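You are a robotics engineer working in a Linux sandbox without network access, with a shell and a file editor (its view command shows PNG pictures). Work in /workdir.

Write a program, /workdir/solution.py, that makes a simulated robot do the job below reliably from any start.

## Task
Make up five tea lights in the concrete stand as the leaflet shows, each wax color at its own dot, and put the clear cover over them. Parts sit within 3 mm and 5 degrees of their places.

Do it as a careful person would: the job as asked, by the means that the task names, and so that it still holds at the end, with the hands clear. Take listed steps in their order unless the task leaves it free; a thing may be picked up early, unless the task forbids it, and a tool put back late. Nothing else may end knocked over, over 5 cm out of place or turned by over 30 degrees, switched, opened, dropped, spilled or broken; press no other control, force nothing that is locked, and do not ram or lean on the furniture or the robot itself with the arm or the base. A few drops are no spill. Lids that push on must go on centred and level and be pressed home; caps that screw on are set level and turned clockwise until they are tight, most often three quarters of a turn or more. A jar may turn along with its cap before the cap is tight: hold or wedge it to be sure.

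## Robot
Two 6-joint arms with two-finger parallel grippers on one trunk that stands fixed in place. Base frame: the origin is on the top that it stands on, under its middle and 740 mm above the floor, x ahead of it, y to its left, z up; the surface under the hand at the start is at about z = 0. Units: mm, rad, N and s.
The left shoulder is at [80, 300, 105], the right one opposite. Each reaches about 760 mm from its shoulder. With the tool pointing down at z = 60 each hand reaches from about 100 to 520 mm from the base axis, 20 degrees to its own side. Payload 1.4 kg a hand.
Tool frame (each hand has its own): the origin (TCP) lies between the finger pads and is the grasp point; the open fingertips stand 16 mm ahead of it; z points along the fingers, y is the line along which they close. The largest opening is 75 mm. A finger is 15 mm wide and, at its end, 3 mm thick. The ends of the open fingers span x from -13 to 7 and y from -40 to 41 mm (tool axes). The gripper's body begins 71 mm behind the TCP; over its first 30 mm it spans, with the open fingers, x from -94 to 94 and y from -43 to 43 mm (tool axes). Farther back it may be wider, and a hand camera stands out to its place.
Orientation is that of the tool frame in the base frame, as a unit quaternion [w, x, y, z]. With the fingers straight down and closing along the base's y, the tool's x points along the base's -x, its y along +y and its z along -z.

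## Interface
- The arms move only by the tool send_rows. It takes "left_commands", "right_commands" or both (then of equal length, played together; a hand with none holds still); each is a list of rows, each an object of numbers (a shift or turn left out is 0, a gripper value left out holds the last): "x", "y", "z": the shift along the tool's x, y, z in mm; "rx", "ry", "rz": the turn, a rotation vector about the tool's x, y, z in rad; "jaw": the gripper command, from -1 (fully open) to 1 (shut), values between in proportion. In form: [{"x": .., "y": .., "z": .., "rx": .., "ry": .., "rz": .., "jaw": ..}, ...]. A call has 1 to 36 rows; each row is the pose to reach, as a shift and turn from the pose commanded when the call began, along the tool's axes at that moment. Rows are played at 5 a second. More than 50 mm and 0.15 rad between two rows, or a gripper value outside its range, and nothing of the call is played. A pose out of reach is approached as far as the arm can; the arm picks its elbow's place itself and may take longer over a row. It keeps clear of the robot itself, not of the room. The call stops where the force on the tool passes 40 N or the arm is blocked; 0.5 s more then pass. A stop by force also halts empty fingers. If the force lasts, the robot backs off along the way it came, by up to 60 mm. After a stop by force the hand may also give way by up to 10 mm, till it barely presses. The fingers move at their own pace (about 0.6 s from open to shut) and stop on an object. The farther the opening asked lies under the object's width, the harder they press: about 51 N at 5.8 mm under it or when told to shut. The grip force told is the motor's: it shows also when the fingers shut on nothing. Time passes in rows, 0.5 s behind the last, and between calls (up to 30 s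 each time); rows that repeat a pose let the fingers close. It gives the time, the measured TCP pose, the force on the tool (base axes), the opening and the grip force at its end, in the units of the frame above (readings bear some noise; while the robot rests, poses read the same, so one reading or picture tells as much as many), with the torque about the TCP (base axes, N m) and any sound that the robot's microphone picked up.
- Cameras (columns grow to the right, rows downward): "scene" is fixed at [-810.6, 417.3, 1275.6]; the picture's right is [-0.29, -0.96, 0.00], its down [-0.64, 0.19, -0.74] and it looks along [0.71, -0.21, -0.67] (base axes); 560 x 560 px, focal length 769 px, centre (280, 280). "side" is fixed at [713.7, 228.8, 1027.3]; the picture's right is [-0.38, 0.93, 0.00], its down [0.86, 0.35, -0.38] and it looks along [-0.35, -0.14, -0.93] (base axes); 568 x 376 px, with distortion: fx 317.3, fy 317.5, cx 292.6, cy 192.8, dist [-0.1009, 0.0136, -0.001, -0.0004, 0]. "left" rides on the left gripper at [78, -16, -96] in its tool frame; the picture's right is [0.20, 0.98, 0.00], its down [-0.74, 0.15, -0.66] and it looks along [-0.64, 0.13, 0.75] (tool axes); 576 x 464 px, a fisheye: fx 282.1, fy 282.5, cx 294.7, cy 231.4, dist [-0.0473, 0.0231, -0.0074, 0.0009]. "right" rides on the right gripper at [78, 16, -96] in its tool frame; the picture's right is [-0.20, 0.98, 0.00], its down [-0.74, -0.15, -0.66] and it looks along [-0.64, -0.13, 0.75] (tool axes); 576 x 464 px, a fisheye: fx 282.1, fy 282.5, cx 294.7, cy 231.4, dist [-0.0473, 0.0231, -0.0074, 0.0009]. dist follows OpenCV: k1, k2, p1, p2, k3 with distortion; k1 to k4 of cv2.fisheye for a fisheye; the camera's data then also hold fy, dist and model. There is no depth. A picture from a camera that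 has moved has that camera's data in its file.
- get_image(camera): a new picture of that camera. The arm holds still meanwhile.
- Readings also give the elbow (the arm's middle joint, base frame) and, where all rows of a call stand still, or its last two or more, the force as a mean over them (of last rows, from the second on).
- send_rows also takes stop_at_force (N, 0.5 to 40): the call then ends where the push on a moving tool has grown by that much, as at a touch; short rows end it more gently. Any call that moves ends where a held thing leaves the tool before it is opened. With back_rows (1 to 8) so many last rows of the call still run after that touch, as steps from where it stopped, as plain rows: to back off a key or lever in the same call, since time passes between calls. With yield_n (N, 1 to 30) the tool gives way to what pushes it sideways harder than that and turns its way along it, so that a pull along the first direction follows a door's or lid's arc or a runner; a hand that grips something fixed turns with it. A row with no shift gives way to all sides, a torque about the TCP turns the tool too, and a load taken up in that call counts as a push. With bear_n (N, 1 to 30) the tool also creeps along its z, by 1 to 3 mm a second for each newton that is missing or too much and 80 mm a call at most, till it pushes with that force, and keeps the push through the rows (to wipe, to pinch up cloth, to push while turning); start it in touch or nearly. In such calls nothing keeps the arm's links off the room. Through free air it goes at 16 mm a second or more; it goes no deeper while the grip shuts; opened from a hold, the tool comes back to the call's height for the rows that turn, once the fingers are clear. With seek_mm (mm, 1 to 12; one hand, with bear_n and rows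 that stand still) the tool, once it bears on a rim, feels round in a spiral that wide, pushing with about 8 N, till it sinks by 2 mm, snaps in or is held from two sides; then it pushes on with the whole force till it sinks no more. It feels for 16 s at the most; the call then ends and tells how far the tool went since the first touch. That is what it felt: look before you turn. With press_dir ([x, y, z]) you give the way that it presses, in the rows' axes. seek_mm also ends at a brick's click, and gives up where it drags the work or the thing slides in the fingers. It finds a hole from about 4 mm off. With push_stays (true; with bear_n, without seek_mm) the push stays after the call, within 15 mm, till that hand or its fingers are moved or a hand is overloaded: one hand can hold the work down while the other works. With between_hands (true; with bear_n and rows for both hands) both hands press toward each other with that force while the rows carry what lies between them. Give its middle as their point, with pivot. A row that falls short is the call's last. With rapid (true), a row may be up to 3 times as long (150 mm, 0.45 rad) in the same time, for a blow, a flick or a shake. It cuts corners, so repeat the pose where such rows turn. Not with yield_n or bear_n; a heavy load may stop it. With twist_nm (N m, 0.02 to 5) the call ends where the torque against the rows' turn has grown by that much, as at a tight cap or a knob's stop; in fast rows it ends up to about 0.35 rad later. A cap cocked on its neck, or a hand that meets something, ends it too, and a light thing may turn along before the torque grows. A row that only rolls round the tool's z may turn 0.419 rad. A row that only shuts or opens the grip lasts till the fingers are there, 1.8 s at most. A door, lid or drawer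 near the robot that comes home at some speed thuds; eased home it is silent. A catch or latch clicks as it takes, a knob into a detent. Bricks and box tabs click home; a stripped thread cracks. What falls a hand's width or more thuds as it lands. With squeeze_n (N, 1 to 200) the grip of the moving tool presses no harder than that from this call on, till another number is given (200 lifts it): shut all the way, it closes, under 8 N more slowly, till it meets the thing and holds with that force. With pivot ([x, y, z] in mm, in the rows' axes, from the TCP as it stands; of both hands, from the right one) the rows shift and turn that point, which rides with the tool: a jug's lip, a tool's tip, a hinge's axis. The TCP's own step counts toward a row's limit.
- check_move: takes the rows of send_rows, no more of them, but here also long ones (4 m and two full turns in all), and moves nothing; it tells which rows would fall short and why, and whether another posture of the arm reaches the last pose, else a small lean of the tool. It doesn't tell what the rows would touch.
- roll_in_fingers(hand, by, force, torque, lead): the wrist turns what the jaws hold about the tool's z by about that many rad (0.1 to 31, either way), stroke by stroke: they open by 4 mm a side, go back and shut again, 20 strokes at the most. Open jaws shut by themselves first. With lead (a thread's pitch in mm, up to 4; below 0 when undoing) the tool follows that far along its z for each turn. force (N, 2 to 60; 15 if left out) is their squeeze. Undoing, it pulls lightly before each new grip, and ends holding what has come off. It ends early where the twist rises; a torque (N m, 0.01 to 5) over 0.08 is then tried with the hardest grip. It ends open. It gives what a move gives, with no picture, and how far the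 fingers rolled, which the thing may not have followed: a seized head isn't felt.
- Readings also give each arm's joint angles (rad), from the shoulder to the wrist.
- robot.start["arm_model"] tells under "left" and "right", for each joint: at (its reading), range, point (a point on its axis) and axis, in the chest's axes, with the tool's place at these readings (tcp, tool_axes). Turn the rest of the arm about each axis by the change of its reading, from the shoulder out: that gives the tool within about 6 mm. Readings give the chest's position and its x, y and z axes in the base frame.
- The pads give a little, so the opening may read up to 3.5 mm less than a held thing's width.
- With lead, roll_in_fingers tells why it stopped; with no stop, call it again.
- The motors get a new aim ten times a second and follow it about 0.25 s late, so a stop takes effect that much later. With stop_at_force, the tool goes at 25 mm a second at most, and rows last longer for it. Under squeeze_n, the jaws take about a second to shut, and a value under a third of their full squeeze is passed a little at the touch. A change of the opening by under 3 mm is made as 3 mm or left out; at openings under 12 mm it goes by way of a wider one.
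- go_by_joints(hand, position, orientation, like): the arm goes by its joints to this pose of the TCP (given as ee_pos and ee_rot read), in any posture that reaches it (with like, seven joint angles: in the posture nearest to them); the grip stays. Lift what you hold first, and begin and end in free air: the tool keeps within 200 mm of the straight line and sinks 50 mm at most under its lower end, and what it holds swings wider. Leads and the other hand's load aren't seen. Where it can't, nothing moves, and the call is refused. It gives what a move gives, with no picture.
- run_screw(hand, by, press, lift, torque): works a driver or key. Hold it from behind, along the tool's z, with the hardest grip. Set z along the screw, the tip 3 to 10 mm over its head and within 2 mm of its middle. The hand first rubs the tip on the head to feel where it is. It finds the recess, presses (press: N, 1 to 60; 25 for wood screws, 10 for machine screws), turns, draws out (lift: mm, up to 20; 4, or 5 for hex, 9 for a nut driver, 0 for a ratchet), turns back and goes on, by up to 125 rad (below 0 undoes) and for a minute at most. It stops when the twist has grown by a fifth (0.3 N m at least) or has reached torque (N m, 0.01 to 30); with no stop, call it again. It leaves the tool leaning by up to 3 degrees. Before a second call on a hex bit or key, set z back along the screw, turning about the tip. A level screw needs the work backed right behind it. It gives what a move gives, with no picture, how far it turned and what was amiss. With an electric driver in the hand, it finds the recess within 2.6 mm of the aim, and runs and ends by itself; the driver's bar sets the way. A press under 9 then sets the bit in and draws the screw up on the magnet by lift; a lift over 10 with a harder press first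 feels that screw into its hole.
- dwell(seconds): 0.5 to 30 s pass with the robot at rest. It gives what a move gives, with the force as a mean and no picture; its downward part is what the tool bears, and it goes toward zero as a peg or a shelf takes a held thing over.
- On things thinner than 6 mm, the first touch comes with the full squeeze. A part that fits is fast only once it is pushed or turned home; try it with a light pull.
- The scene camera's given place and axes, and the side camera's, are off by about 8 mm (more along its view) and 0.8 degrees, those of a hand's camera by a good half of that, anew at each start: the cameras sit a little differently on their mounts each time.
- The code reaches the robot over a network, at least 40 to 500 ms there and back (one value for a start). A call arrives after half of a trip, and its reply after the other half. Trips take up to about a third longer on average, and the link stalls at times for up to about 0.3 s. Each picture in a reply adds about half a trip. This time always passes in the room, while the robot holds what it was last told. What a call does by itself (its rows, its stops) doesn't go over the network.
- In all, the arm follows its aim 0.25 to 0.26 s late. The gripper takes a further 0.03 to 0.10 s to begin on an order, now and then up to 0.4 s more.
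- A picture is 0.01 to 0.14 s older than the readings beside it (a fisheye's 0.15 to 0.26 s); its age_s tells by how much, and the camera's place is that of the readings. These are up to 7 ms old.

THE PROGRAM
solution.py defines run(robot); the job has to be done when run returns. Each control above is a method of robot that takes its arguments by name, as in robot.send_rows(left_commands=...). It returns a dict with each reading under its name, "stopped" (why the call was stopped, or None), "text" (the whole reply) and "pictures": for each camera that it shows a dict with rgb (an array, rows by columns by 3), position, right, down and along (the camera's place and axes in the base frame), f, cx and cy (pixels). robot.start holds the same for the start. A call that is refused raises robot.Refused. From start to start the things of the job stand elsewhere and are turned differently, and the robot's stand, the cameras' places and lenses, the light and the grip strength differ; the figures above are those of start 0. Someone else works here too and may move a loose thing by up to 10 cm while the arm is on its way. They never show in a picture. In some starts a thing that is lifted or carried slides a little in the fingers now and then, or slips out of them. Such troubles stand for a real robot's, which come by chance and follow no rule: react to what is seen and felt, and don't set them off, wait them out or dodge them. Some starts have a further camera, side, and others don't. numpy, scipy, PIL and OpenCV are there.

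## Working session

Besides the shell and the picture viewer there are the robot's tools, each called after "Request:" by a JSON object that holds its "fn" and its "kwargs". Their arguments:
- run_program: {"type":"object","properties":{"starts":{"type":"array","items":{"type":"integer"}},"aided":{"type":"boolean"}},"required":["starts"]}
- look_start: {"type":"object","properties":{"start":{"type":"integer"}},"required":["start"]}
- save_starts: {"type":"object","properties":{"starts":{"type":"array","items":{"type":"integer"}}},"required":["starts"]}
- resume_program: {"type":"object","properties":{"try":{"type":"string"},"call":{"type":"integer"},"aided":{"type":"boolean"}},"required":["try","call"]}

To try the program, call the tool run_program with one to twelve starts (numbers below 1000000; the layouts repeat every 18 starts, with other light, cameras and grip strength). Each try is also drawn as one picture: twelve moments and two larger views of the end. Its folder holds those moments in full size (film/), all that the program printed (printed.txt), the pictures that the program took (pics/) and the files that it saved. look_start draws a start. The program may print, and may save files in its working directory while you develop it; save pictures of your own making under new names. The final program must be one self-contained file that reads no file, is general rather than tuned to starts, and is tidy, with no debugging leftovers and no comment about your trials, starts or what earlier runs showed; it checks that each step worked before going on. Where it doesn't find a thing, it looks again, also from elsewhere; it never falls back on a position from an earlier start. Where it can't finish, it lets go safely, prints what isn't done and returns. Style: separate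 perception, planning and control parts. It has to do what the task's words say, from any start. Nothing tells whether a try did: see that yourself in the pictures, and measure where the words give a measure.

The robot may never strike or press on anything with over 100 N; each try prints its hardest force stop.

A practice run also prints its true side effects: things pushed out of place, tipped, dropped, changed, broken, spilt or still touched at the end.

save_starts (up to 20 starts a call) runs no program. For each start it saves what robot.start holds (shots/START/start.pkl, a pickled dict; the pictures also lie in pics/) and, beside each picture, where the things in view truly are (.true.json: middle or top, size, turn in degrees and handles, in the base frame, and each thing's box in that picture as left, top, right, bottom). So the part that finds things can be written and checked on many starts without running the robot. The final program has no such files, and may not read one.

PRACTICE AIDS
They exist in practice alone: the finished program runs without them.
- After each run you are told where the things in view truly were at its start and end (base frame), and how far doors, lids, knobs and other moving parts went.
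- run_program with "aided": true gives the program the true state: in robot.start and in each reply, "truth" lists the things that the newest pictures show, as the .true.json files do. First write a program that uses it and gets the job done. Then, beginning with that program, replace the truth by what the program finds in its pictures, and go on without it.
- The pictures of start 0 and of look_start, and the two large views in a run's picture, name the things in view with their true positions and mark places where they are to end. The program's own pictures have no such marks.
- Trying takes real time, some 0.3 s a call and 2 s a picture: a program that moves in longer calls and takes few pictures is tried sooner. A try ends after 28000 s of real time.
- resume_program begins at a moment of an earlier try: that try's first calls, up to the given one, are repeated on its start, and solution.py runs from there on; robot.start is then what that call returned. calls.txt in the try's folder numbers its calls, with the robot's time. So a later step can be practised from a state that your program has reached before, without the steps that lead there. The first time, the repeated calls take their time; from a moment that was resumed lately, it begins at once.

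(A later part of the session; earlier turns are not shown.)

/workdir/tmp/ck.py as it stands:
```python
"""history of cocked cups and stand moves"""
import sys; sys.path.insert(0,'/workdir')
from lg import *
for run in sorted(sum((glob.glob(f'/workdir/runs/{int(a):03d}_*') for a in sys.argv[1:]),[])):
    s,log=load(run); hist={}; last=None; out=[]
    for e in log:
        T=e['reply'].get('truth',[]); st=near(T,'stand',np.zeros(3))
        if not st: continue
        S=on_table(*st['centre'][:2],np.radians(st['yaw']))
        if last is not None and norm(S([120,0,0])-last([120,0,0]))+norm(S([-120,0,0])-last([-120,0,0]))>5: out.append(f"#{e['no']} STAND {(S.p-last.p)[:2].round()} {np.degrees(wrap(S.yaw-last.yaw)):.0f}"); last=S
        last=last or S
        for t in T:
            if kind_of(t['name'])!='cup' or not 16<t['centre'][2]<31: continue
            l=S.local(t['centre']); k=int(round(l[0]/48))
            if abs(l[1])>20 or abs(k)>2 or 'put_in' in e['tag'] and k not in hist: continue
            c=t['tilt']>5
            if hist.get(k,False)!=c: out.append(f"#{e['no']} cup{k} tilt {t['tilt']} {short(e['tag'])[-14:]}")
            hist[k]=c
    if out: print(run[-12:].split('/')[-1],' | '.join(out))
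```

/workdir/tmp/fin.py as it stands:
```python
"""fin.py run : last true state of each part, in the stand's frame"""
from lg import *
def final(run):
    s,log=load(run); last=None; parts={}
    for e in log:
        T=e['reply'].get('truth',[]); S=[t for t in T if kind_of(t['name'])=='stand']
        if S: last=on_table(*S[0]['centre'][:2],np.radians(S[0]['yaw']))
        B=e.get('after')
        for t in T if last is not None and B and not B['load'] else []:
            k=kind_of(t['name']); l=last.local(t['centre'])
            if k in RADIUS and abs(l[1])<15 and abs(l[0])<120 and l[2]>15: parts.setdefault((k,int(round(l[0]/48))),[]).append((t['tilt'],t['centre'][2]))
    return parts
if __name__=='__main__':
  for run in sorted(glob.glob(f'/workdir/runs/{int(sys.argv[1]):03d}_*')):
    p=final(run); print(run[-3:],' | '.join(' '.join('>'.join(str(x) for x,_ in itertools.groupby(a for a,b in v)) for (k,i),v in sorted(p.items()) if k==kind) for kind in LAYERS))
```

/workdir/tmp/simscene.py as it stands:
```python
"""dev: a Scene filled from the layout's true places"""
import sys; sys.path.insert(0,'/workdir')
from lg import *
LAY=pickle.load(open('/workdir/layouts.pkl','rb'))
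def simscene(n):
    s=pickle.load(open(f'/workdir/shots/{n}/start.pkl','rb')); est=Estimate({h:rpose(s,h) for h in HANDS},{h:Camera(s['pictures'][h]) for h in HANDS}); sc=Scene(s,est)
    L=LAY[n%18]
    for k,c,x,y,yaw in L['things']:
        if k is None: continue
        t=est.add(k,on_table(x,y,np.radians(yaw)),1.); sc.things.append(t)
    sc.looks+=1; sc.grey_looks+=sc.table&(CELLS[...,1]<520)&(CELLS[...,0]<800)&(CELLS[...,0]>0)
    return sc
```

Request:
{"fn": "run_program", "kwargs": {"starts": [126,127,128,129,130,131,132,133,134,137,139,143], "aided": true}}

```text
start 126: the program ran to its end; ended at 1121 s after 512 calls; force stops 0; side effects: none; picture: runs/027_start126/film.png
truly, at the start (base frame, mm): concrete tea light stand middle [416.0, -29.0, 9.0], turned -176.0 degrees; tea light cup middle [484.0, 194.0, 11.0], turned 19.0 degrees; tea light cup middle [533.0, 105.0, 11.0], turned 51.0 degrees; tea light cup middle [781.0, -65.0, 11.0], turned 97.0 degrees; tea light cup middle [633.0, 84.0, 11.0], turned 179.0 degrees; tea light cup middle [679.0, -112.0, 11.0], turned 9.0 degrees; tea light wick middle [657.0, -168.0, 16.0], turned 82.0 degrees; tea light wick middle [561.0, 50.0, 16.0], turned -109.0 degrees; tea light wick middle [446.0, -216.0, 16.0], turned 177.0 degrees; tea light wick middle [297.0, 192.0, 16.0], turned -134.0 degrees; tea light wick middle [252.0, 81.0, 16.0], turned 179.0 degrees; pink wax blank middle [393.0, 169.0, 10.0], turned 161.0 degrees; yellow wax blank middle [18.0, -115.0, 10.0], turned -44.0 degrees; green wax blank middle [349.0, 57.0, 10.0], turned -177.0 degrees; blue wax blank middle [437.0, 92.0, 10.0], turned 167.0 degrees; purple wax blank middle [183.0, 36.0, 10.0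], turned 155.0 degrees
truly, at the end (base frame, mm): concrete tea light stand middle [416.0, -29.0, 9.0], turned -176.0 degrees; tea light cup middle [368.0, -33.0, 21.0], turned -173.0 degrees; tea light cup middle [320.0, -37.0, 21.0], turned -155.0 degrees; tea light cup middle [511.0, -22.0, 21.0], turned 1.0 degrees; tea light cup middle [464.0, -25.0, 21.0], turned 140.0 degrees; tea light cup middle [416.0, -30.0, 21.0], turned -128.0 degrees; tea light wick middle [510.0, -22.0, 27.0], turned 103.0 degrees; tea light wick middle [465.0, -25.0, 28.0], turned -36.0 degrees; tea light wick middle [416.0, -30.0, 28.0], turned -60.0 degrees; pink wax blank middle [511.0, -22.0, 23.0], turned 160.0 degrees; yellow wax blank middle [464.0, -26.0, 23.0], turned -164.0 degrees; green wax blank middle [416.0, -30.0, 23.0], turned 11.0 degrees; blue wax blank middle [368.0, -32.0, 23.0], turned 10.0 degrees; purple wax blank middle [320.0, -37.0, 23.0], turned -146.0 degrees; clear dust cover middle [415.0, -30.0, 29.0], turned -176.0 degrees; leaflet middle [336.0, -362.0, 133.0], turned -178.0 degrees
#95 Setback: the cup isn't seen where it was.
#511 felt 51.4
#512 [512 calls 1288s cpu 77s 327MB vm]

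start 127: the program ran to its end; ended at 1119 s after 534 calls; force stops 0; side effects: none; picture: runs/027_start127/film.png
truly, at the start (base frame, mm): concrete tea light stand middle [311.0, -53.0, 9.0], turned 180.0 degrees; tea light cup middle [647.0, -128.0, 11.0], turned 113.0 degrees; tea light cup middle [639.0, 158.0, 11.0], turned 10.0 degrees; tea light cup middle [752.0, -117.0, 11.0], turned 171.0 degrees; tea light cup middle [513.0, -6.0, 11.0], turned 101.0 degrees; tea light cup middle [417.0, 51.0, 11.0], turned -103.0 degrees; tea light wick middle [565.0, 48.0, 16.0], turned 77.0 degrees; tea light wick middle [325.0, 225.0, 16.0], turned 53.0 degrees; tea light wick middle [616.0, 34.0, 16.0], turned -117.0 degrees; tea light wick middle [222.0, 107.0, 16.0], turned -125.0 degrees; tea light wick middle [268.0, -216.0, 16.0], turned 169.0 degrees; pink wax blank middle [232.0, 194.0, 10.0], turned -55.0 degrees; yellow wax blank middle [230.0, 55.0, 10.0], turned -147.0 degrees; green wax blank middle [135.0, -105.0, 10.0], turned -70.0 degrees; blue wax blank middle [329.0, 127.0, 10.0], turned 133.0 degrees; purple wax blank middle [105.0, 61.0, 10.0], turned -63.0 degrees
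truly, at the end (base frame, mm): concrete tea light stand middle [310.0, -53.0, 9.0], turned 180.0 degrees; tea light cup middle [311.0, -53.0, 21.0], turned 136.0 degrees; tea light cup middle [359.0, -54.0, 21.0], turned -86.0 degrees; tea light cup middle [406.0, -54.0, 21.0], turned -124.0 degrees; tea light cup middle [215.0, -53.0, 21.0], turned -72.0 degrees; tea light cup middle [262.0, -53.0, 21.0], turned 69.0 degrees; tea light wick middle [311.0, -54.0, 28.0], turned 51.0 degrees; tea light wick middle [359.0, -55.0, 28.0], turned 125.0 degrees; tea light wick middle [406.0, -53.0, 28.0], turned 88.0 degrees; tea light wick middle [262.0, -52.0, 28.0], turned 150.0 degrees; tea light wick middle [214.0, -53.0, 28.0], turned -107.0 degrees; pink wax blank middle [406.0, -54.0, 23.0], turned -56.0 degrees; yellow wax blank middle [359.0, -55.0, 23.0], turned 105.0 degrees; green wax blank middle [311.0, -53.0, 23.0], turned -177.0 degrees; blue wax blank middle [262.0, -53.0, 23.0], turned 13.0 degrees; purple wax blank middle [215.0, -54.0, 23.0], turned -12.0 degrees
#50 Setback: the cup isn't seen where it was.
#82 Setback: the cup has slid in the fingers.
#308 Setback: the wick has slid in the fingers.
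#314 Setback: the wick has slid in the fingers.
#533 felt 50.8
#534 [534 calls 1264s cpu 81s 350MB vm]

start 128: the program ran to its end; ended at 1006 s after 460 calls; force stops 0; side effects: none; picture: runs/027_start128/film.png
truly, at the start (base frame, mm): concrete tea light stand middle [389.0, 176.0, 9.0], turned -136.0 degrees; tea light cup middle [640.0, 392.0, 11.0], turned -82.0 degrees; tea light cup middle [339.0, 343.0, 11.0], turned 24.0 degrees; tea light cup middle [686.0, 288.0, 11.0], turned -132.0 degrees; tea light cup middle [416.0, 311.0, 11.0], turned -20.0 degrees; tea light cup middle [440.0, 501.0, 11.0], turned -42.0 degrees; tea light wick middle [336.0, 274.0, 16.0], turned 134.0 degrees; tea light wick middle [605.0, 196.0, 16.0], turned 3.0 degrees; tea light wick middle [281.0, 172.0, 16.0], turned 179.0 degrees; tea light wick middle [252.0, 298.0, 16.0], turned 3.0 degrees; tea light wick middle [184.0, 9.0, 16.0], turned -173.0 degrees; pink wax blank middle [217.0, 245.0, 10.0], turned 141.0 degrees; yellow wax blank middle [198.0, 86.0, 10.0], turned -162.0 degrees; green wax blank middle [295.0, -76.0, 10.0], turned 136.0 degrees; blue wax blank middle [250.0, -31.0, 10.0], turned 153.0 degrees; purple wax blank middle [168.0, -116.0, 10.0], turned 40.0 degrees
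truly, at the end (base frame, mm): concrete tea light stand middle [389.0, 176.0, 9.0], turned -136.0 degrees; tea light cup middle [458.0, 243.0, 21.0], turned 168.0 degrees; tea light cup middle [355.0, 142.0, 21.0], turned -26.0 degrees; tea light cup middle [389.0, 176.0, 21.0], turned -157.0 degrees; tea light cup middle [320.0, 109.0, 21.0], turned -83.0 degrees; tea light cup middle [424.0, 209.0, 21.0], turned -128.0 degrees; tea light wick middle [320.0, 109.0, 28.0], turned 143.0 degrees; pink wax blank middle [457.0, 243.0, 23.0], turned -123.0 degrees; yellow wax blank middle [423.0, 209.0, 23.0], turned -30.0 degrees; green wax blank middle [389.0, 177.0, 23.0], turned 28.0 degrees; blue wax blank middle [355.0, 142.0, 23.0], turned 129.0 degrees; purple wax blank middle [320.0, 110.0, 23.0], turned 124.0 degrees; clear dust cover middle [389.0, 175.0, 29.0], turned -136.0 degrees; leaflet middle [539.0, -67.0, 133.0], turned -139.0 degrees
#54 Setback: the cup has slid in the fingers.
#83 Setback: the cup has slid in the fingers.
#163 Setback: the cup isn't seen where it was.
#459 felt 50.5
#460 [460 calls 1166s cpu 65s 416MB vm]

start 129: the program ran to its end; ended at 863 s after 447 calls; force stops 0; side effects: none; picture: runs/027_start129/film.png
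truly, at the start (base frame, mm): concrete tea light stand middle [303.0, 215.0, 9.0], turned -87.0 degrees; tea light cup middle [176.0, 373.0, 11.0], turned 171.0 degrees; tea light cup middle [249.0, 660.0, 11.0], turned 48.0 degrees; tea light cup middle [432.0, 590.0, 11.0], turned 119.0 degrees; tea light cup middle [200.0, 79.0, 11.0], turned 174.0 degrees; tea light cup middle [322.0, 436.0, 11.0], turned -116.0 degrees; tea light wick middle [145.0, 92.0, 16.0], turned -35.0 degrees; tea light wick middle [403.0, 164.0, 16.0], turned 4.0 degrees; tea light wick middle [367.0, 30.0, 16.0], turned 141.0 degrees; tea light wick middle [178.0, 305.0, 16.0], turned 143.0 degrees; pink wax blank middle [514.0, -8.0, 10.0], turned -80.0 degrees; yellow wax blank middle [462.0, -215.0, 10.0], turned -107.0 degrees; green wax blank middle [271.0, 39.0, 10.0], turned -77.0 degrees; blue wax blank middle [162.0, -23.0, 10.0], turned -72.0 degrees; purple wax blank middle [522.0, 214.0, 10.0], turned -91.0 degrees; clear dust cover middle [424.0, 370.0, 21.0], turned 103.0 degrees
truly, at the end (base frame, mm): concrete tea light stand middle [302.0, 215.0, 9.0], turned -87.0 degrees; tea light cup middle [305.0, 168.0, 21.0], turned 75.0 degrees; tea light cup middle [297.0, 311.0, 21.0], turned -74.0 degrees; tea light cup middle [299.0, 264.0, 21.0], turned -27.0 degrees; tea light cup middle [308.0, 120.0, 21.0], turned -176.0 degrees; tea light cup middle [302.0, 216.0, 21.0], turned -164.0 degrees; tea light wick middle [299.0, 263.0, 28.0], turned 14.0 degrees; tea light wick middle [297.0, 311.0, 28.0], turned 118.0 degrees; pink wax blank middle [296.0, 310.0, 23.0], turned -8.0 degrees; yellow wax blank middle [299.0, 264.0, 23.0], turned 1.0 degrees; green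 wax blank middle [302.0, 216.0, 23.0], turned -65.0 degrees; blue wax blank middle [305.0, 168.0, 23.0], turned -36.0 degrees; purple wax blank middle [308.0, 119.0, 23.0], turned 175.0 degrees; clear dust cover middle [302.0, 215.0, 29.0], turned 93.0 degrees
#298 Setback: the wax isn't seen where it was.
#446 felt 50.6
#447 [447 calls 1026s cpu 64s 466MB vm]

start 130: the program ran to its end; ended at 1217 s after 486 calls; force stops 0; side effects: none; picture: runs/027_start130/film.png
truly, at the start (base frame, mm): concrete tea light stand middle [399.0, 169.0, 9.0], turned -136.0 degrees; tea light cup middle [298.0, 224.0, 11.0], turned 110.0 degrees; tea light cup middle [558.0, 317.0, 11.0], turned -143.0 degrees; tea light cup middle [648.0, 525.0, 11.0], turned 84.0 degrees; tea light cup middle [754.0, 239.0, 11.0], turned -99.0 degrees; tea light cup middle [660.0, 225.0, 11.0], turned 66.0 degrees; tea light wick middle [246.0, 161.0, 16.0], turned -52.0 degrees; tea light wick middle [620.0, 268.0, 16.0], turned -74.0 degrees; tea light wick middle [248.0, -120.0, 16.0], turned 127.0 degrees; tea light wick middle [254.0, 292.0, 16.0], turned -17.0 degrees; tea light wick middle [212.0, -69.0, 16.0], turned 165.0 degrees; pink wax blank middle [478.0, 36.0, 10.0], turned 5.0 degrees; yellow wax blank middle [258.0, -181.0, 10.0], turned -56.0 degrees; green wax blank middle [175.0, 70.0, 10.0], turned 122.0 degrees; blue wax blank middle [367.0, 324.0, 10.0], turned 65.0 degrees; purple wax blank middle [261.0, -31.0, 10.0], turned -19.0 degrees
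truly, at the end (base frame, mm): concrete tea light stand middle [399.0, 168.0, 9.0], turned -136.0 degrees; tea light cup middle [330.0, 102.0, 21.0], turned 72.0 degrees; tea light cup middle [365.0, 135.0, 21.0], turned 70.0 degrees; tea light cup middle [468.0, 234.0, 21.0], turned 57.0 degrees; tea light cup middle [433.0, 201.0, 21.0], turned 137.0 degrees; tea light cup middle [399.0, 168.0, 21.0], turned 66.0 degrees; tea light wick middle [330.0, 102.0, 28.0], turned -87.0 degrees; pink wax blank middle [468.0, 234.0, 23.0], turned -127.0 degrees; yellow wax blank middle [433.0, 201.0, 23.0], turned -20.0 degrees; green wax blank middle [399.0, 168.0, 23.0], turned 98.0 degrees; blue wax blank middle [365.0, 136.0, 23.0], turned -32.0 degrees; purple wax blank middle [329.0, 101.0, 23.0], turned -67.0 degrees; clear dust cover middle [399.0, 167.0, 29.0], turned -136.0 degrees
#204 Setback: the cup has slid in the fingers.
#343 swinging
#485 felt 50.5
#486 [486 calls 1336s cpu 76s 548MB vm]

start 131: the program ran to its end; ended at 889 s after 402 calls; force stops 0; side effects: none; picture: runs/027_start131/film.png
truly, at the start (base frame, mm): concrete tea light stand middle [316.0, 163.0, 9.0], turned 48.0 degrees; tea light cup middle [640.0, 247.0, 11.0], turned 89.0 degrees; tea light cup middle [350.0, 343.0, 11.0], turned -108.0 degrees; tea light cup middle [401.0, 389.0, 11.0], turned 49.0 degrees; tea light cup middle [491.0, 445.0, 11.0], turned 166.0 degrees; tea light cup middle [552.0, 297.0, 11.0], turned 179.0 degrees; tea light wick middle [458.0, 100.0, 16.0], turned 99.0 degrees; tea light wick middle [295.0, 252.0, 16.0], turned -40.0 degrees; tea light wick middle [38.0, 137.0, 16.0], turned -12.0 degrees; tea light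 wick middle [111.0, -17.0, 16.0], turned 39.0 degrees; tea light wick middle [167.0, 3.0, 16.0], turned 154.0 degrees; pink wax blank middle [228.0, 256.0, 10.0], turned 148.0 degrees; yellow wax blank middle [126.0, 126.0, 10.0], turned 127.0 degrees; green wax blank middle [243.0, -91.0, 10.0], turned -142.0 degrees; blue wax blank middle [209.0, -33.0, 10.0], turned -95.0 degrees; purple wax blank middle [151.0, 50.0, 10.0], turned -53.0 degrees
truly, at the end (base frame, mm): concrete tea light stand middle [316.0, 163.0, 9.0], turned 48.0 degrees; tea light cup middle [380.0, 234.0, 21.0], turned 55.0 degrees; tea light cup middle [251.0, 92.0, 21.0], turned -171.0 degrees; tea light cup middle [284.0, 127.0, 21.0], turned -14.0 degrees; tea light cup middle [348.0, 198.0, 21.0], turned 56.0 degrees; tea light cup middle [315.0, 163.0, 21.0], turned 55.0 degrees; tea light wick middle [283.0, 127.0, 28.0], turned 173.0 degrees; tea light wick middle [250.0, 92.0, 28.0], turned -89.0 degrees; pink wax blank middle [250.0, 92.0, 23.0], turned 76.0 degrees; yellow wax blank middle [284.0, 127.0, 23.0], turned 115.0 degrees; green wax blank middle [316.0, 164.0, 23.0], turned 85.0 degrees; blue wax blank middle [348.0, 198.0, 23.0], turned 25.0 degrees; purple wax blank middle [380.0, 234.0, 23.0], turned 114.0 degrees; clear dust cover middle [316.0, 162.0, 29.0], turned -132.0 degrees; leaflet middle [516.0, -21.0, 133.0], turned -135.0 degrees
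#357 Setback: the cover isn't seen where it was.
#401 felt 50.1
#402 [402 calls 1063s cpu 63s 505MB vm]

start 132: the program ran to its end; ended at 1008 s after 504 calls; force stops 0; side effects: none; picture: runs/027_start132/film.png
truly, at the start (base frame, mm): concrete tea light stand middle [410.0, -30.0, 9.0], turned 173.0 degrees; tea light cup middle [741.0, -58.0, 11.0], turned -179.0 degrees; tea light cup middle [633.0, 130.0, 11.0], turned 65.0 degrees; tea light cup middle [690.0, -187.0, 11.0], turned -142.0 degrees; tea light cup middle [476.0, 129.0, 11.0], turned -100.0 degrees; tea light cup middle [554.0, 120.0, 11.0], turned 160.0 degrees; tea light wick middle [380.0, 154.0, 16.0], turned -35.0 degrees; tea light wick middle [524.0, -113.0, 16.0], turned -154.0 degrees; tea light wick middle [261.0, -177.0, 16.0], turned -126.0 degrees; tea light wick middle [167.0, -46.0, 16.0], turned 47.0 degrees; tea light wick middle [271.0, -132.0, 16.0], turned 95.0 degrees; pink wax blank middle [239.0, -7.0, 10.0], turned -64.0 degrees; yellow wax blank middle [200.0, -147.0, 10.0], turned 173.0 degrees; green wax blank middle [112.0, -68.0, 10.0], turned -132.0 degrees; blue wax blank middle [299.0, 111.0, 10.0], turned -158.0 degrees; purple wax blank middle [372.0, 75.0, 10.0], turned -33.0 degrees
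truly, at the end (base frame, mm): concrete tea light stand middle [409.0, -30.0, 9.0], turned 173.0 degrees; tea light cup middle [314.0, -19.0, 21.0], turned -136.0 degrees; tea light cup middle [457.0, -35.0, 21.0], turned -101.0 degrees; tea light cup middle [362.0, -24.0, 21.0], turned -97.0 degrees; tea light cup middle [505.0, -41.0, 21.0], turned -105.0 degrees; tea light cup middle [409.0, -30.0, 21.0], turned 110.0 degrees; tea light wick middle [409.0, -30.0, 28.0], turned 61.0 degrees; tea light wick middle [505.0, -40.0, 28.0], turned -140.0 degrees; tea light wick middle [362.0, -24.0, 28.0], turned -42.0 degrees; tea light wick middle [313.0, -18.0, 28.0], turned 82.0 degrees; tea light wick middle [458.0, -35.0, 28.0], turned -24.0 degrees; pink wax blank middle [504.0, -41.0, 23.0], turned -76.0 degrees; yellow wax blank middle [457.0, -36.0, 23.0], turned -91.0 degrees; green wax blank middle [410.0, -30.0, 23.0], turned 97.0 degrees; blue wax blank middle [362.0, -24.0, 23.0], turned 106.0 degrees; purple wax blank middle [313.0, -19.0, 23.0], turned -129.0 degrees
#92 Setback: the cup has slid in the fingers.
#161 swinging
#503 felt 51.1
#504 [504 calls 1148s cpu 74s 374MB vm]

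start 133: the program ran to its end; ended at 879 s after 458 calls; force stops 0; side effects: none; picture: runs/027_start133/film.png
truly, at the start (base frame, mm): concrete tea light stand middle [399.0, 181.0, 9.0], turned -138.0 degrees; tea light cup middle [452.0, 4.0, 11.0], turned -24.0 degrees; tea light cup middle [313.0, 377.0, 11.0], turned 85.0 degrees; tea light cup middle [752.0, 222.0, 11.0], turned 68.0 degrees; tea light cup middle [403.0, 302.0, 11.0], turned 87.0 degrees; tea light cup middle [552.0, 386.0, 11.0], turned -103.0 degrees; tea light wick middle [251.0, 270.0, 16.0], turned 157.0 degrees; tea light wick middle [224.0, 81.0, 16.0], turned 144.0 degrees; tea light wick middle [532.0, 106.0, 16.0], turned -134.0 degrees; tea light wick middle [335.0, -49.0, 16.0], turned 101.0 degrees; tea light wick middle [337.0, 277.0, 16.0], turned -173.0 degrees; pink wax blank middle [320.0, -101.0, 10.0], turned 53.0 degrees; yellow wax blank middle [229.0, -212.0, 10.0], turned 98.0 degrees; green wax blank middle [234.0, -30.0, 10.0], turned 109.0 degrees; blue wax blank middle [120.0, 154.0, 10.0], turned 25.0 degrees; purple wax blank middle [167.0, 46.0, 10.0], turned 17.0 degrees
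truly, at the end (base frame, mm): concrete tea light stand middle [399.0, 181.0, 9.0], turned -138.0 degrees; tea light cup middle [363.0, 149.0, 21.0], turned -22.0 degrees; tea light cup middle [399.0, 181.0, 21.0], turned 47.0 degrees; tea light cup middle [470.0, 245.0, 21.0], turned 25.0 degrees; tea light cup middle [328.0, 117.0, 21.0], turned 25.0 degrees; tea light cup middle [434.0, 214.0, 21.0], turned -175.0 degrees; tea light wick middle [362.0, 150.0, 28.0], turned -126.0 degrees; tea light wick middle [327.0, 117.0, 28.0], turned 127.0 degrees; pink wax blank middle [469.0, 245.0, 23.0], turned -54.0 degrees; yellow wax blank middle [434.0, 214.0, 23.0], turned 99.0 degrees; green wax blank middle [399.0, 181.0, 23.0], turned 73.0 degrees; blue wax blank middle [363.0, 149.0, 23.0], turned -24.0 degrees; purple wax blank middle [327.0, 117.0, 23.0], turned -20.0 degrees; clear dust cover middle [400.0, 181.0, 29.0], turned -138.0 degrees; leaflet middle [593.0, -71.0, 133.0], turned -137.0 degrees
#210 Setback: the wick has slid in the fingers.
#457 felt 50.7
#458 [458 calls 1089s cpu 72s 619MB vm]

start 134: the program ran to its end; ended at 1040 s after 484 calls; force stops 0; side effects: none; picture: runs/027_start134/film.png
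truly, at the start (base frame, mm): concrete tea light stand middle [333.0, -30.0, 9.0], turned -178.0 degrees; tea light cup middle [324.0, 89.0, 11.0], turned 18.0 degrees; tea light cup middle [556.0, -21.0, 11.0], turned 158.0 degrees; tea light cup middle [723.0, 102.0, 11.0], turned 151.0 degrees; tea light cup middle [557.0, 49.0, 11.0], turned 167.0 degrees; tea light cup middle [621.0, 28.0, 11.0], turned -91.0 degrees; tea light wick middle [273.0, 47.0, 16.0], turned 123.0 degrees; tea light wick middle [486.0, 63.0, 16.0], turned 37.0 degrees; tea light wick middle [266.0, -210.0, 16.0], turned -82.0 degrees; tea light wick middle [122.0, 41.0, 16.0], turned 142.0 degrees; tea light wick middle [459.0, -86.0, 16.0], turned 99.0 degrees; pink wax blank middle [29.0, -84.0, 10.0], turned 50.0 degrees; yellow wax blank middle [196.0, 195.0, 10.0], turned -112.0 degrees; green wax blank middle [98.0, -137.0, 10.0], turned 7.0 degrees; blue wax blank middle [111.0, -76.0, 10.0], turned -52.0 degrees; purple wax blank middle [178.0, 92.0, 10.0], turned -6.0 degrees
truly, at the end (base frame, mm): concrete tea light stand middle [333.0, -30.0, 9.0], turned -179.0 degrees; tea light cup middle [237.0, -33.0, 21.0], turned -53.0 degrees; tea light cup middle [285.0, -31.0, 21.0], turned -159.0 degrees; tea light cup middle [429.0, -28.0, 21.0], turned -100.0 degrees; tea light cup middle [332.0, -30.0, 21.0], turned 135.0 degrees; tea light cup middle [380.0, -29.0, 21.0], turned 142.0 degrees; tea light wick middle [237.0, -33.0, 28.0], turned 123.0 degrees; tea light wick middle [333.0, -30.0, 28.0], turned -119.0 degrees; tea light wick middle [429.0, -27.0, 28.0], turned -14.0 degrees; tea light wick middle [285.0, -31.0, 28.0], turned 51.0 degrees; pink wax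 blank middle [429.0, -27.0, 23.0], turned -14.0 degrees; yellow wax blank middle [381.0, -29.0, 23.0], turned -16.0 degrees; green wax blank middle [332.0, -31.0, 23.0], turned 66.0 degrees; blue wax blank middle [285.0, -32.0, 23.0], turned 20.0 degrees; purple wax blank middle [237.0, -32.0, 23.0], turned 7.0 degrees; clear dust cover middle [333.0, -30.0, 29.0], turned -179.0 degrees
#116 Setback: the cup has slid in the fingers.
#132 swinging
#225 swinging
#483 felt 50.0
#484 [484 calls 1196s cpu 69s 304MB vm]

start 137: the program ran to its end; ended at 1201 s after 569 calls; force stops 0; side effects: none; picture: runs/027_start137/film.png
truly, at the start (base frame, mm): concrete tea light stand middle [397.0, -58.0, 9.0], turned -179.0 degrees; tea light cup middle [338.0, 21.0, 11.0], turned 87.0 degrees; tea light cup middle [447.0, 76.0, 11.0], turned -70.0 degrees; tea light cup middle [759.0, 96.0, 11.0], turned -120.0 degrees; tea light cup middle [766.0, -20.0, 11.0], turned -137.0 degrees; tea light cup middle [613.0, -63.0, 11.0], turned 24.0 degrees; tea light wick middle [693.0, -103.0, 16.0], turned 142.0 degrees; tea light wick middle [271.0, 57.0, 16.0], turned -169.0 degrees; tea light wick middle [675.0, 51.0, 16.0], turned 22.0 degrees; tea light wick middle [217.0, -163.0, 16.0], turned 51.0 degrees; tea light wick middle [209.0, -89.0, 16.0], turned 7.0 degrees; pink wax blank middle [182.0, -7.0, 10.0], turned 27.0 degrees; yellow wax blank middle [265.0, 188.0, 10.0], turned -31.0 degrees; green wax blank middle [158.0, -72.0, 10.0], turned -18.0 degrees; blue wax blank middle [594.0, 56.0, 10.0], turned 98.0 degrees; purple wax blank middle [76.0, -70.0, 10.0], turned 62.0 degrees
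truly, at the end (base frame, mm): concrete tea light stand middle [397.0, -58.0, 9.0], turned -179.0 degrees; tea light cup middle [301.0, -60.0, 21.0], turned -161.0 degrees; tea light cup middle [348.0, -59.0, 21.0], turned -88.0 degrees; tea light cup middle [493.0, -56.0, 21.0], turned 172.0 degrees; tea light cup middle [445.0, -57.0, 21.0], turned -94.0 degrees; tea light cup middle [396.0, -58.0, 21.0], turned -11.0 degrees; tea light wick middle [300.0, -60.0, 28.0], turned -49.0 degrees; tea light wick middle [396.0, -58.0, 28.0], turned -33.0 degrees; tea light wick middle [348.0, -58.0, 28.0], turned 42.0 degrees; pink wax blank middle [493.0, -56.0, 23.0], turned 111.0 degrees; yellow wax blank middle [445.0, -58.0, 23.0], turned 65.0 degrees; green wax blank middle [396.0, -58.0, 23.0], turned -125.0 degrees; blue wax blank middle [348.0, -58.0, 23.0], turned 74.0 degrees; purple wax blank middle [300.0, -60.0, 23.0], turned 170.0 degrees; clear dust cover middle [396.0, -58.0, 29.0], turned -179.0 degrees; leaflet middle [427.0, -352.0, 133.0], turned 178.0 degrees
#113 Setback: the cup has slid in the fingers.
#378 swinging
#568 felt 50.8
#569 [569 calls 1330s cpu 86s 285MB vm]

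start 139: the program ran to its end; ended at 880 s after 455 calls; force stops 0; side effects: none; picture: runs/027_start139/film.png
truly, at the start (base frame, mm): concrete tea light stand middle [344.0, 200.0, 9.0], turned -90.0 degrees; tea light cup middle [228.0, 282.0, 11.0], turned -145.0 degrees; tea light cup middle [275.0, 212.0, 11.0], turned 97.0 degrees; tea light cup middle [410.0, 652.0, 11.0], turned -153.0 degrees; tea light cup middle [154.0, 464.0, 11.0], turned -88.0 degrees; tea light cup middle [340.0, 461.0, 11.0], turned 39.0 degrees; tea light wick middle [414.0, 326.0, 16.0], turned 157.0 degrees; tea light wick middle [398.0, 487.0, 16.0], turned -6.0 degrees; tea light wick middle [271.0, 91.0, 16.0], turned -4.0 degrees; tea light wick middle [187.0, 154.0, 16.0], turned -81.0 degrees; tea light wick middle [452.0, 190.0, 16.0], turned -150.0 degrees; pink wax blank middle [479.0, -152.0, 10.0], turned -48.0 degrees; yellow wax blank middle [221.0, 50.0, 10.0], turned -40.0 degrees; green wax blank middle [291.0, -257.0, 10.0], turned -120.0 degrees; blue wax blank middle [160.0, 288.0, 10.0], turned -64.0 degrees; purple wax blank middle [325.0, -130.0, 10.0], turned 113.0 degrees
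truly, at the end (base frame, mm): concrete tea light stand middle [344.0, 200.0, 9.0], turned -90.0 degrees; tea light cup middle [343.0, 152.0, 21.0], turned -148.0 degrees; tea light cup middle [344.0, 105.0, 21.0], turned 83.0 degrees; tea light cup middle [344.0, 296.0, 21.0], turned 45.0 degrees; tea light cup middle [343.0, 248.0, 21.0], turned -162.0 degrees; tea light cup middle [344.0, 200.0, 21.0], turned -15.0 degrees; pink wax blank middle [344.0, 296.0, 23.0], turned 0.0 degrees; yellow wax blank middle [343.0, 249.0, 23.0], turned -16.0 degrees; green wax blank middle [343.0, 200.0, 23.0], turned -60.0 degrees; blue wax blank middle [160.0, 288.0, 10.0], turned -64.0 degrees; purple wax blank middle [343.0, 105.0, 23.0], turned -115.0 degrees; clear dust cover middle [465.0, 36.0, 21.0], turned 93.0 degrees
#279 Setback: a wax is out of reach.
#285 Setback: a wax is out of reach.
#392 Setback: a wax is out of reach.
#398 Setback: a wax is out of reach.
#404 Setback: a wax is out of reach.
#410 Setback: a wax is out of reach.
#416 Setback: a wax is out of reach.
#422 Setback: a wax is out of reach.
#428 Setback: a wax is out of reach.
#434 Setback: a wax is out of reach.
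#440 Setback: a wax is out of reach.
#446 Setback: a wax is out of reach.
#452 Setback: a wax is out of reach.
#455 Not done: 1 x wax isn't in place.
#455 Not done: 1 x cover isn't in place.
#455 [455 calls 1005s cpu 81s 597MB vm]

start 143: the program ran to its end; ended at 960 s after 491 calls; force stops 0; side effects: none; picture: runs/027_start143/film.png
truly, at the start (base frame, mm): concrete tea light stand middle [367.0, 229.0, 9.0], turned -143.0 degrees; tea light cup middle [351.0, 375.0, 11.0], turned -55.0 degrees; tea light cup middle [507.0, 495.0, 11.0], turned -55.0 degrees; tea light cup middle [678.0, 225.0, 11.0], turned 153.0 degrees; tea light cup middle [665.0, 517.0, 11.0], turned -26.0 degrees; tea light cup middle [652.0, 422.0, 11.0], turned 5.0 degrees; tea light wick middle [170.0, 78.0, 16.0], turned -146.0 degrees; tea light wick middle [545.0, 358.0, 16.0], turned -28.0 degrees; tea light wick middle [215.0, 220.0, 16.0], turned 167.0 degrees; tea light wick middle [13.0, 153.0, 16.0], turned -139.0 degrees; pink wax blank middle [159.0, 14.0, 10.0], turned 87.0 degrees; yellow wax blank middle [336.0, 58.0, 10.0], turned 120.0 degrees; green wax blank middle [174.0, 149.0, 10.0], turned -177.0 degrees; blue wax blank middle [204.0, 286.0, 10.0], turned -31.0 degrees; purple wax blank middle [220.0, -41.0, 10.0], turned 26.0 degrees; clear dust cover middle [484.0, 179.0, 21.0], turned -135.0 degrees
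truly, at the end (base frame, mm): concrete tea light stand middle [367.0, 229.0, 9.0], turned -143.0 degrees; tea light cup middle [290.0, 172.0, 21.0], turned -127.0 degrees; tea light cup middle [329.0, 201.0, 21.0], turned 127.0 degrees; tea light cup middle [367.0, 229.0, 21.0], turned 91.0 degrees; tea light cup middle [444.0, 287.0, 21.0], turned -105.0 degrees; tea light cup middle [405.0, 258.0, 21.0], turned -32.0 degrees; tea light wick middle [291.0, 172.0, 28.0], turned 107.0 degrees; pink wax blank middle [445.0, 287.0, 23.0], turned -57.0 degrees; yellow wax blank middle [406.0, 258.0, 23.0], turned -109.0 degrees; green wax blank middle [368.0, 229.0, 23.0], turned 147.0 degrees; blue wax blank middle [329.0, 201.0, 23.0], turned -151.0 degrees; purple wax blank middle [290.0, 172.0, 23.0], turned -82.0 degrees; clear dust cover middle [367.0, 228.0, 29.0], turned -143.0 degrees; leaflet middle [470.0, -82.0, 133.0], turned -142.0 degrees
#307 Setback: the right hand met something on its way down.
#490 felt 50.0
#491 [491 calls 1135s cpu 73s 336MB vm]
```

```bash
cd /workdir; python3 tmp/ck.py 27 2>&1 | tail -20; python3 tmp/fin.py 27 2>&1 | tail -14; cat tmp/r2.py; cat tmp/r5.py | head -50
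```

```text
027_start127 #82 cup2 tilt 9 pped_into/grip | #96 cup2 tilt 1 put_in/glide
027_start130 #204 cup-2 tilt 10 pped_into/grip | #216 cup-2 tilt 2 put_in/glide
027_start137 #113 cup1 tilt 7 pped_into/grip | #123 cup1 tilt 2 put_in/glide
126 0 0 0 0 0 | 8>7>1 0 0 0 0 | 0 0 0 0 0
127 0 0 0 0 0 | 0 0 0 0 0 | 0 0 0 0 0
128 0 0 0 0 0 | 0 1>0 0 0 0 | 0 0 0 0 0
129 0 0 0 0 0 | 0 0 0 0 0 | 0 0 0 0 0
130 0 0 0 0 0 | 0 0 0 0 0 | 0 0 0 0 0
131 0 0 0 0 0 | 0 0 0 0 0 | 0 0 0 0 0
132 0 0 0 0 0 | 0 0 0 0 0 | 0 0 0 0 0
133 0 0 0 0 0 | 0 0 0 1>0 0 | 0 0 0 0 0
134 0 0 0 0 0 | 0 0 0 0 1>0 | 0 0 0 0 0
137 0 0 0 0 0 | 0 0 0 0 0 | 0 0 0 0 0
139 0 0 0 0 0 | 0 0 0 0 0 | 0 0 0 0
143 0 0 0 0 0 | 0 0 0 0 0 | 0 0 0 0 0
from simscene import *
import time
def pl(p): return f'{p.hand[0]}{np.degrees(np.arccos(-p.hold.R[2,2])):.0f}/{p.cost:.1f}{("F" if abs(p.hold.R[2,1])>.1 else "R")+"%d,%d"%tuple(p.spot[:2]) if p.spot is not None else ""}' if p else 'NONE'
for n in map(int,sys.argv[1:]) if sys.argv[1:] else range(18):
    sc=simscene(n); t=time.time(); print(n,end=' ')
    for lev,kind in enumerate(LAYERS):
        print('|',end='')
        for k,th in enumerate(sorted(sc.of_kind(kind),key=lambda t:norm(t.place-sc.one('stand').place))):
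            p=plan_transfer(sc,th,k); print(pl(p),end=' ')
            sc.take(th); sc.seat(k)
    if sc.one('cover'):
        p=plan_cover(sc,sc.one('cover')); print('cover',pl(p),end=' ')
    print(round(time.time()-t))
"""routes offline: rest -> over part -> over pocket, rows and lowest heights"""
from simscene import *
from s9_job import *
import time
for n in map(int,sys.argv[1:]):
    sc=simscene(n); t=time.time(); out=[]
    for kind in LAYERS:
        for k,th in enumerate(sorted(sc.of_kind(kind),key=lambda t:norm(t.place-sc.one('stand').place))):
            p=plan_transfer(sc,th,k); h=p.hand
            hold=p.hold.shifted(th.place); sp=Space(sc,h,OPEN_FOR[kind],ahead=True)
            tips=p.hold([0,0,FINGERTIP])[2]-abs(p.hold.R[2,1])*OPEN_FOR[kind]/2
            a=rest_pose(sc.leaflet,h); w1=route(sp,a,leant(sp,backed_off(hold,50-tips)))
            sc.take(th); held=p.hold.inverse(); sp=Space(sc,h,3.,load_spheres(kind,held),ahead=True); b=leant(sp,hold.shifted(53*UP))
            if p.spot is None: goal=Pose(sc.pocket(k)+CARRY_HEIGHT[kind]*UP,turn(2,plan_put(sc,h,p.hold,k)))@p.hold
            else: goal=plan_set_down(sc,h,p.hold,p.spot).shifted(50*UP)@p.hold
            w2=route(sp,b,leant(sp,goal))
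            rows=lambda s,w: len(paced(h,[s]+w,1.)) if w else 'NONE'
            out.append(f"r{bearing(h,th.place)[1]:.0f}:{rows(a,w1)},{rows(b,w2)}/"+(f"{max((x@held).p[2] for x in w2):.0f}" if w2 else ''))
            sc.seat(k)
    print(n,' '.join(out),round(time.time()-t))
```

View /workdir/runs/027_start139/film.png

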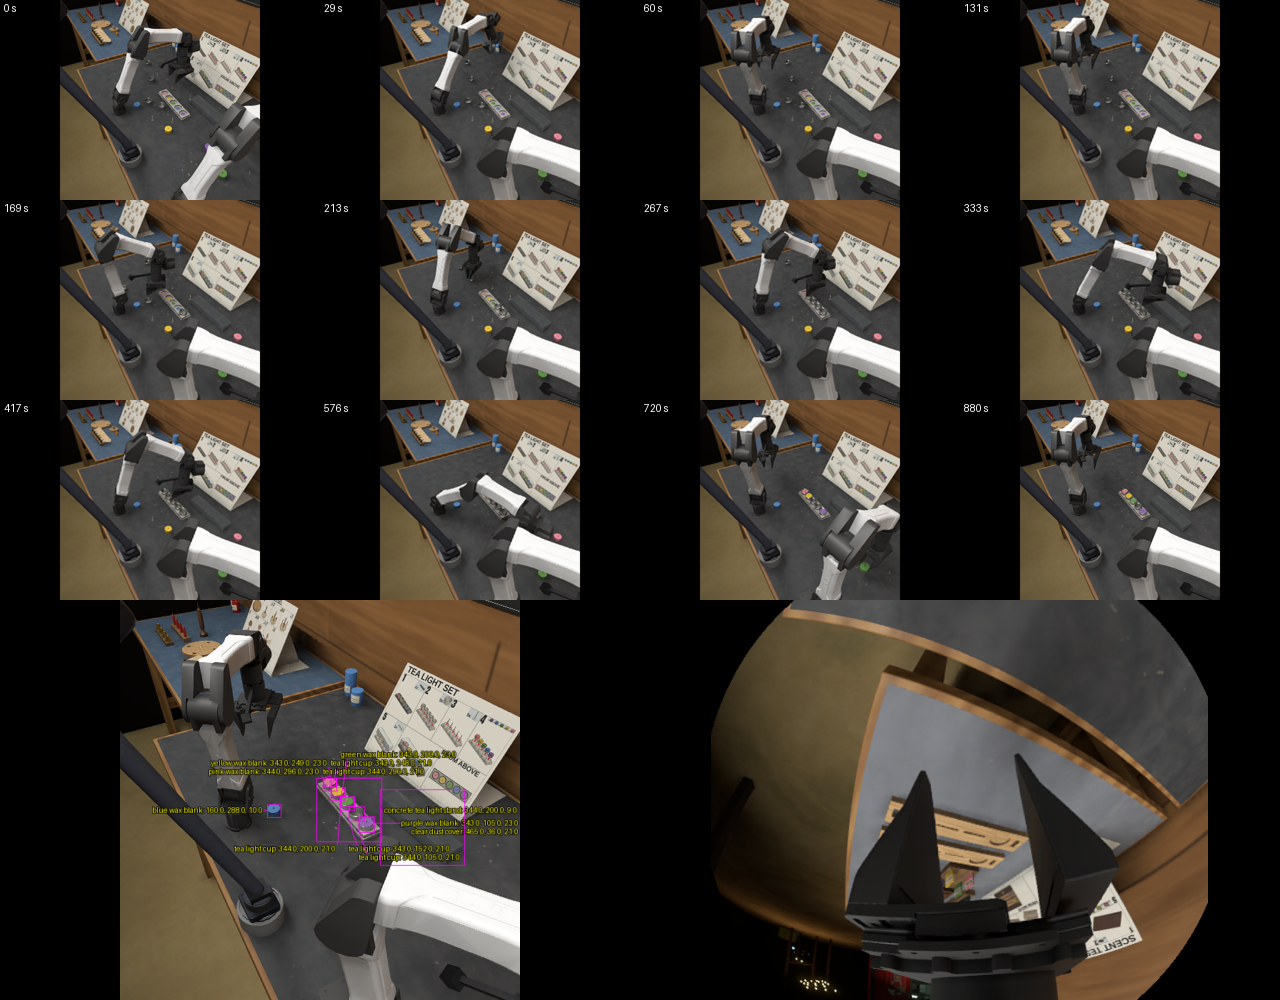

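```bash
cd /workdir && cat tmp/simscene.py && sed -n 150,320p src/s1_geometry.py
```

```text
"""dev: a Scene filled from the layout's true places"""
import sys; sys.path.insert(0,'/workdir')
from lg import *
LAY=pickle.load(open('/workdir/layouts.pkl','rb'))
def simscene(n):
    s=pickle.load(open(f'/workdir/shots/{n}/start.pkl','rb')); est=Estimate({h:rpose(s,h) for h in HANDS},{h:Camera(s['pictures'][h]) for h in HANDS}); sc=Scene(s,est)
    L=LAY[n%18]
    for k,c,x,y,yaw in L['things']:
        if k is None: continue
        t=est.add(k,on_table(x,y,np.radians(yaw)),1.); sc.things.append(t)
    sc.looks+=1; sc.grey_looks+=sc.table&(CELLS[...,1]<520)&(CELLS[...,0]<800)&(CELLS[...,0]>0)
    return sc
def facing(tool):
    """The `yaw` of tool_axes that a tool pose has."""
    return np.arctan2(-tool.R[0, 1], tool.R[1, 1])


def link_frames(hand, q):
    """Origins and axes at shoulder, elbow, wrist pitch joint, wrist centre and TCP.

    The joints are base, shoulder, elbow, wrist pitch, wrist yaw and roll; q may be a batch.
    """
    q = np.asarray(q, float)
    column = turn(2, q[..., 0])
    upper = column @ turn(1, q[..., 1])
    fore = upper @ turn(1, q[..., 2])
    wrist = fore @ turn(1, q[..., 3])
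    tool = wrist @ turn(0, q[..., 4]) @ turn(2, q[..., 5])
    shoulder = ARM_BASE[hand] + column @ [20.0, 0.0, 105.0]
    elbow = shoulder + UPPER_ARM * upper[..., 2]
    pitch_joint = elbow + fore @ FOREARM
    centre = pitch_joint + WRIST * wrist[..., 2]
    tcp = centre + tool @ WRIST_TO_TCP
    return (shoulder, elbow, pitch_joint, centre, tcp), (upper, fore, wrist, wrist, tool)


def forward(hand, q):
    origins, axes = link_frames(hand, q)
    return Pose(origins[-1], axes[-1])


def inverse(hand, pose):
    """Joint angles for a TCP pose or a batch of them, elbow up. Out of reach, the elbow comes out straight."""
    x, y, z = np.moveaxis(pose.p - pose.R @ WRIST_TO_TCP - ARM_BASE[hand], -1, 0)
    base = np.arctan2(y, x)
    axes = turn(2, -base) @ pose.R
    side = -np.arcsin(np.clip(axes[..., 1, 2], -1.0, 1.0))
    slope = np.arctan2(axes[..., 0, 2], axes[..., 2, 2]) % (2 * np.pi)
    rest = turn(0, -side) @ turn(1, -slope) @ axes
    out = np.hypot(x, y) - 20.0 - WRIST * np.sin(slope)
    rise = z - 105.0 - WRIST * np.cos(slope)
    fore = norm(FOREARM)
    bend = np.arccos(np.clip((out**2 + rise**2 - UPPER_ARM**2 - fore**2) / (2 * UPPER_ARM * fore), -1.0, 1.0))
    shoulder = np.arctan2(out, rise) - np.arctan2(fore * np.sin(bend), UPPER_ARM + fore * np.cos(bend))
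    elbow = bend + np.arctan2(-FOREARM[0], FOREARM[2])
    roll = np.arctan2(rest[..., 1, 0], rest[..., 0, 0])
    return np.stack([base, shoulder, elbow, slope - shoulder - elbow, side, roll], -1)


def joint_margin(q):
    return np.minimum(q - JOINT_RANGE[:, 0], JOINT_RANGE[:, 1] - q).min(-1)


def gravity_torques(hand, q):
    """Rough weight torques (N m) on shoulder, elbow, wrist pitch and wrist yaw."""
    (shoulder, elbow, pitch_joint, centre, _), (upper, _, wrist, _, tool) = link_frames(hand, q)
    masses = [(1.5, (shoulder + elbow) / 2), (1.0, (elbow + pitch_joint) / 2), (0.9, centre),
              (0.6, centre + 70.0 * tool[..., 2])]
    joints = [(shoulder, upper[..., 1]), (elbow, upper[..., 1]), (pitch_joint, upper[..., 1]), (centre, wrist[..., 0])]
    torques = []
    for first, (origin, axis) in enumerate(joints):
        lever = sum(mass * (place - origin) for mass, place in masses[first:])
        torques.append(9.81e-3 * (lever[..., 0] * axis[..., 1] - lever[..., 1] * axis[..., 0]))
    return np.stack(torques, -1)


def arm_spheres(hand, q):
    """Centres and radii of spheres that cover the arm from the shoulder to the gripper's neck."""
    (shoulder, elbow, pitch_joint, centre, _), (_, fore, wrist, _, tool) = link_frames(hand, q)
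    knuckle = elbow + FOREARM[0] * fore[..., 0]
    spheres = [(shoulder + t * (elbow - shoulder), 38.0) for t in np.linspace(0.2, 1.0, 5)]
    spheres += [(knuckle + t * (pitch_joint - knuckle), 42.0) for t in np.linspace(0.0, 1.0, 6)]
    spheres += [(centre - 58.0 * wrist[..., 0], 42.0), (centre, 40.0), (centre + 45.0 * tool[..., 2], 38.0)]
    return np.stack([place for place, _ in spheres], -2), np.array([radius for _, radius in spheres])


def gripper_spheres(hand, opening):
    """Centres (tool frame) and radii of spheres that cover fingers, gripper body and camera."""
    finger = [(3, 1.5, 14, 2), (-6, 1.5, 14, 2), (2, 2.5, 6, 3), (-12, 2.5, 6, 3), (1, 4, -4, 4), (-10, 4, -4, 4),
              (-20, 4, -4, 4), (-2, 7, -17, 7), (-15, 7, -17, 7), (-29, 7, -17, 7), (-6, 11, -35, 11),
              (-25, 10, -36, 10), (-46, 9, -36, 9), (-8, 15, -56, 15), (-35, 14, -56, 14), (-62, 14, -57, 13),
              (-82, 14, -58, 13)]
    spheres = [(x, sign * (y + opening / 2), z, r) for sign in (-1, 1) for x, y, z, r in finger]
    spheres += [(x, y, -78, 22) for x in (-76, -44, -12) for y in (-26, 26)] + [(-82, 0, -98, 22)]
    side = -16.0 if hand == "left" else 16.0
    spheres += [(84, side, -103, 19), (55, 0.8 * side, -110, 10), (25, 0.6 * side, -116, 10)]
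    spheres = np.array(spheres, float)
    return spheres[:, :3], spheres[:, 3]


def column_spheres(hand):
    return ARM_BASE[hand] + np.outer([30.0, 70.0, 105.0], UP), np.array([40.0, 40.0, 48.0])


def robot_spheres(hand, q, column=True):
    """Centres and radii of spheres that cover a whole arm with its open hand, and its column."""
    centres, radii = gripper_spheres(hand, FULL_OPENING)
    parts = [arm_spheres(hand, q), (forward(hand, q)(centres), radii)] + [column_spheres(hand)] * column
    return tuple(np.concatenate(some) for some in zip(*parts))


def mast_spheres(foot=True):
    centres = np.vstack([np.linspace(POLE[0], POLE[1], 16), np.linspace(POLE[1], POLE[2], 5)] + [20.0 * UP] * foot)
    return centres, np.where(centres[:, 2] < POLE[0, 2], 56.0, 40.0)


def leaflet_distance(local):
    """Distance of points, given in the leaflet's frame, from the wedge that it fills."""
    foot, top, rear = LEAFLET
    front, back = (unit(np.cross([1.0, 0.0, 0.0], b - a)) for a, b in ((foot, top), (top, rear)))
    section = np.max([(local - foot) @ front, (local - rear) @ back, local[..., 2] - top[2], foot[1] - local[..., 1]], 0)
    return box_distance(np.stack([np.abs(local[..., 0]) - LEAFLET_WIDTH / 2, section], -1))


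def box_distance(excess):
    """Signed distance from a box, given by how far a point lies beyond each pair of its faces."""
    return norm(np.maximum(excess, 0.0)) + np.minimum(excess.max(-1), 0.0)


class Camera:
    """A pinhole, radially distorted or fisheye camera at a pose."""

    def __init__(self, picture, pose=None):
        if pose is None:
            left, _, right = np.linalg.svd(np.array([picture["right"], picture["down"], picture["along"]], float).T)
            pose = Pose(picture["position"], left @ right)
        self.pose = pose
        self.focal = np.array([picture["f"], picture.get("fy", picture["f"])], float)
        self.centre = np.array([picture["cx"], picture["cy"]], float)
        self.fisheye = picture.get("model") == "fisheye"
        self.dist = np.array(picture.get("dist", np.zeros(5)), float)
        if self.fisheye:
            self.focal, self.centre = self.focal + 0.45, self.centre + [0.85, 0.55]  # for where edges show in pixels

    def at(self, pose):
        moved = object.__new__(Camera)
        moved.__dict__.update(self.__dict__, pose=pose)
        return moved

    def _stretch(self, square):
        k = self.dist
        return 1 + square * (k[0] + square * (k[1] + square * (k[2] + square * k[3])))

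    def pixels(self, local):
        """Pixels of points given in the camera's own frame."""
        x, y, z = local[..., 0], local[..., 1], local[..., 2]
        if self.fisheye:
            off = np.hypot(x, y) + 1e-9
            angle = np.minimum(np.arctan2(off, z), 1.8)
            scale = angle * self._stretch(angle**2) / off
            return np.stack([x * scale, y * scale], -1) * self.focal + self.centre
        z = np.maximum(z, 1e-3)
        x, y, k = x / z, y / z, self.dist
        square = np.minimum(x * x + y * y, 2.0)
        scale = 1 + square * (k[0] + square * (k[1] + square * k[4]))
        return np.stack([x * scale + 2 * k[2] * x * y + k[3] * (square + 2 * x * x),
                         y * scale + 2 * k[3] * x * y + k[2] * (square + 2 * y * y)], -1) * self.focal + self.centre

    def project(self, points):
        return self.pixels(self.pose.local(points))

    def rays(self, pixels):
        """Unit directions of the fisheye camera's pixels."""
        flat = (np.asarray(pixels, float) - self.centre) / self.focal
        bent = norm(flat) + 1e-9
        angle = bent
        for _ in range(6):
            angle = bent / self._stretch(angle**2)
        return np.concatenate([flat * (np.sin(angle) / bent)[..., None], np.cos(angle)[..., None]], -1) @ self.pose.R.T

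    def on_plane(self, pixels, z):
        rays = self.rays(pixels)
        return self.pose.p + rays * ((z - self.pose.p[2]) / np.minimum(rays[..., 2], -1e-3))[..., None]
```

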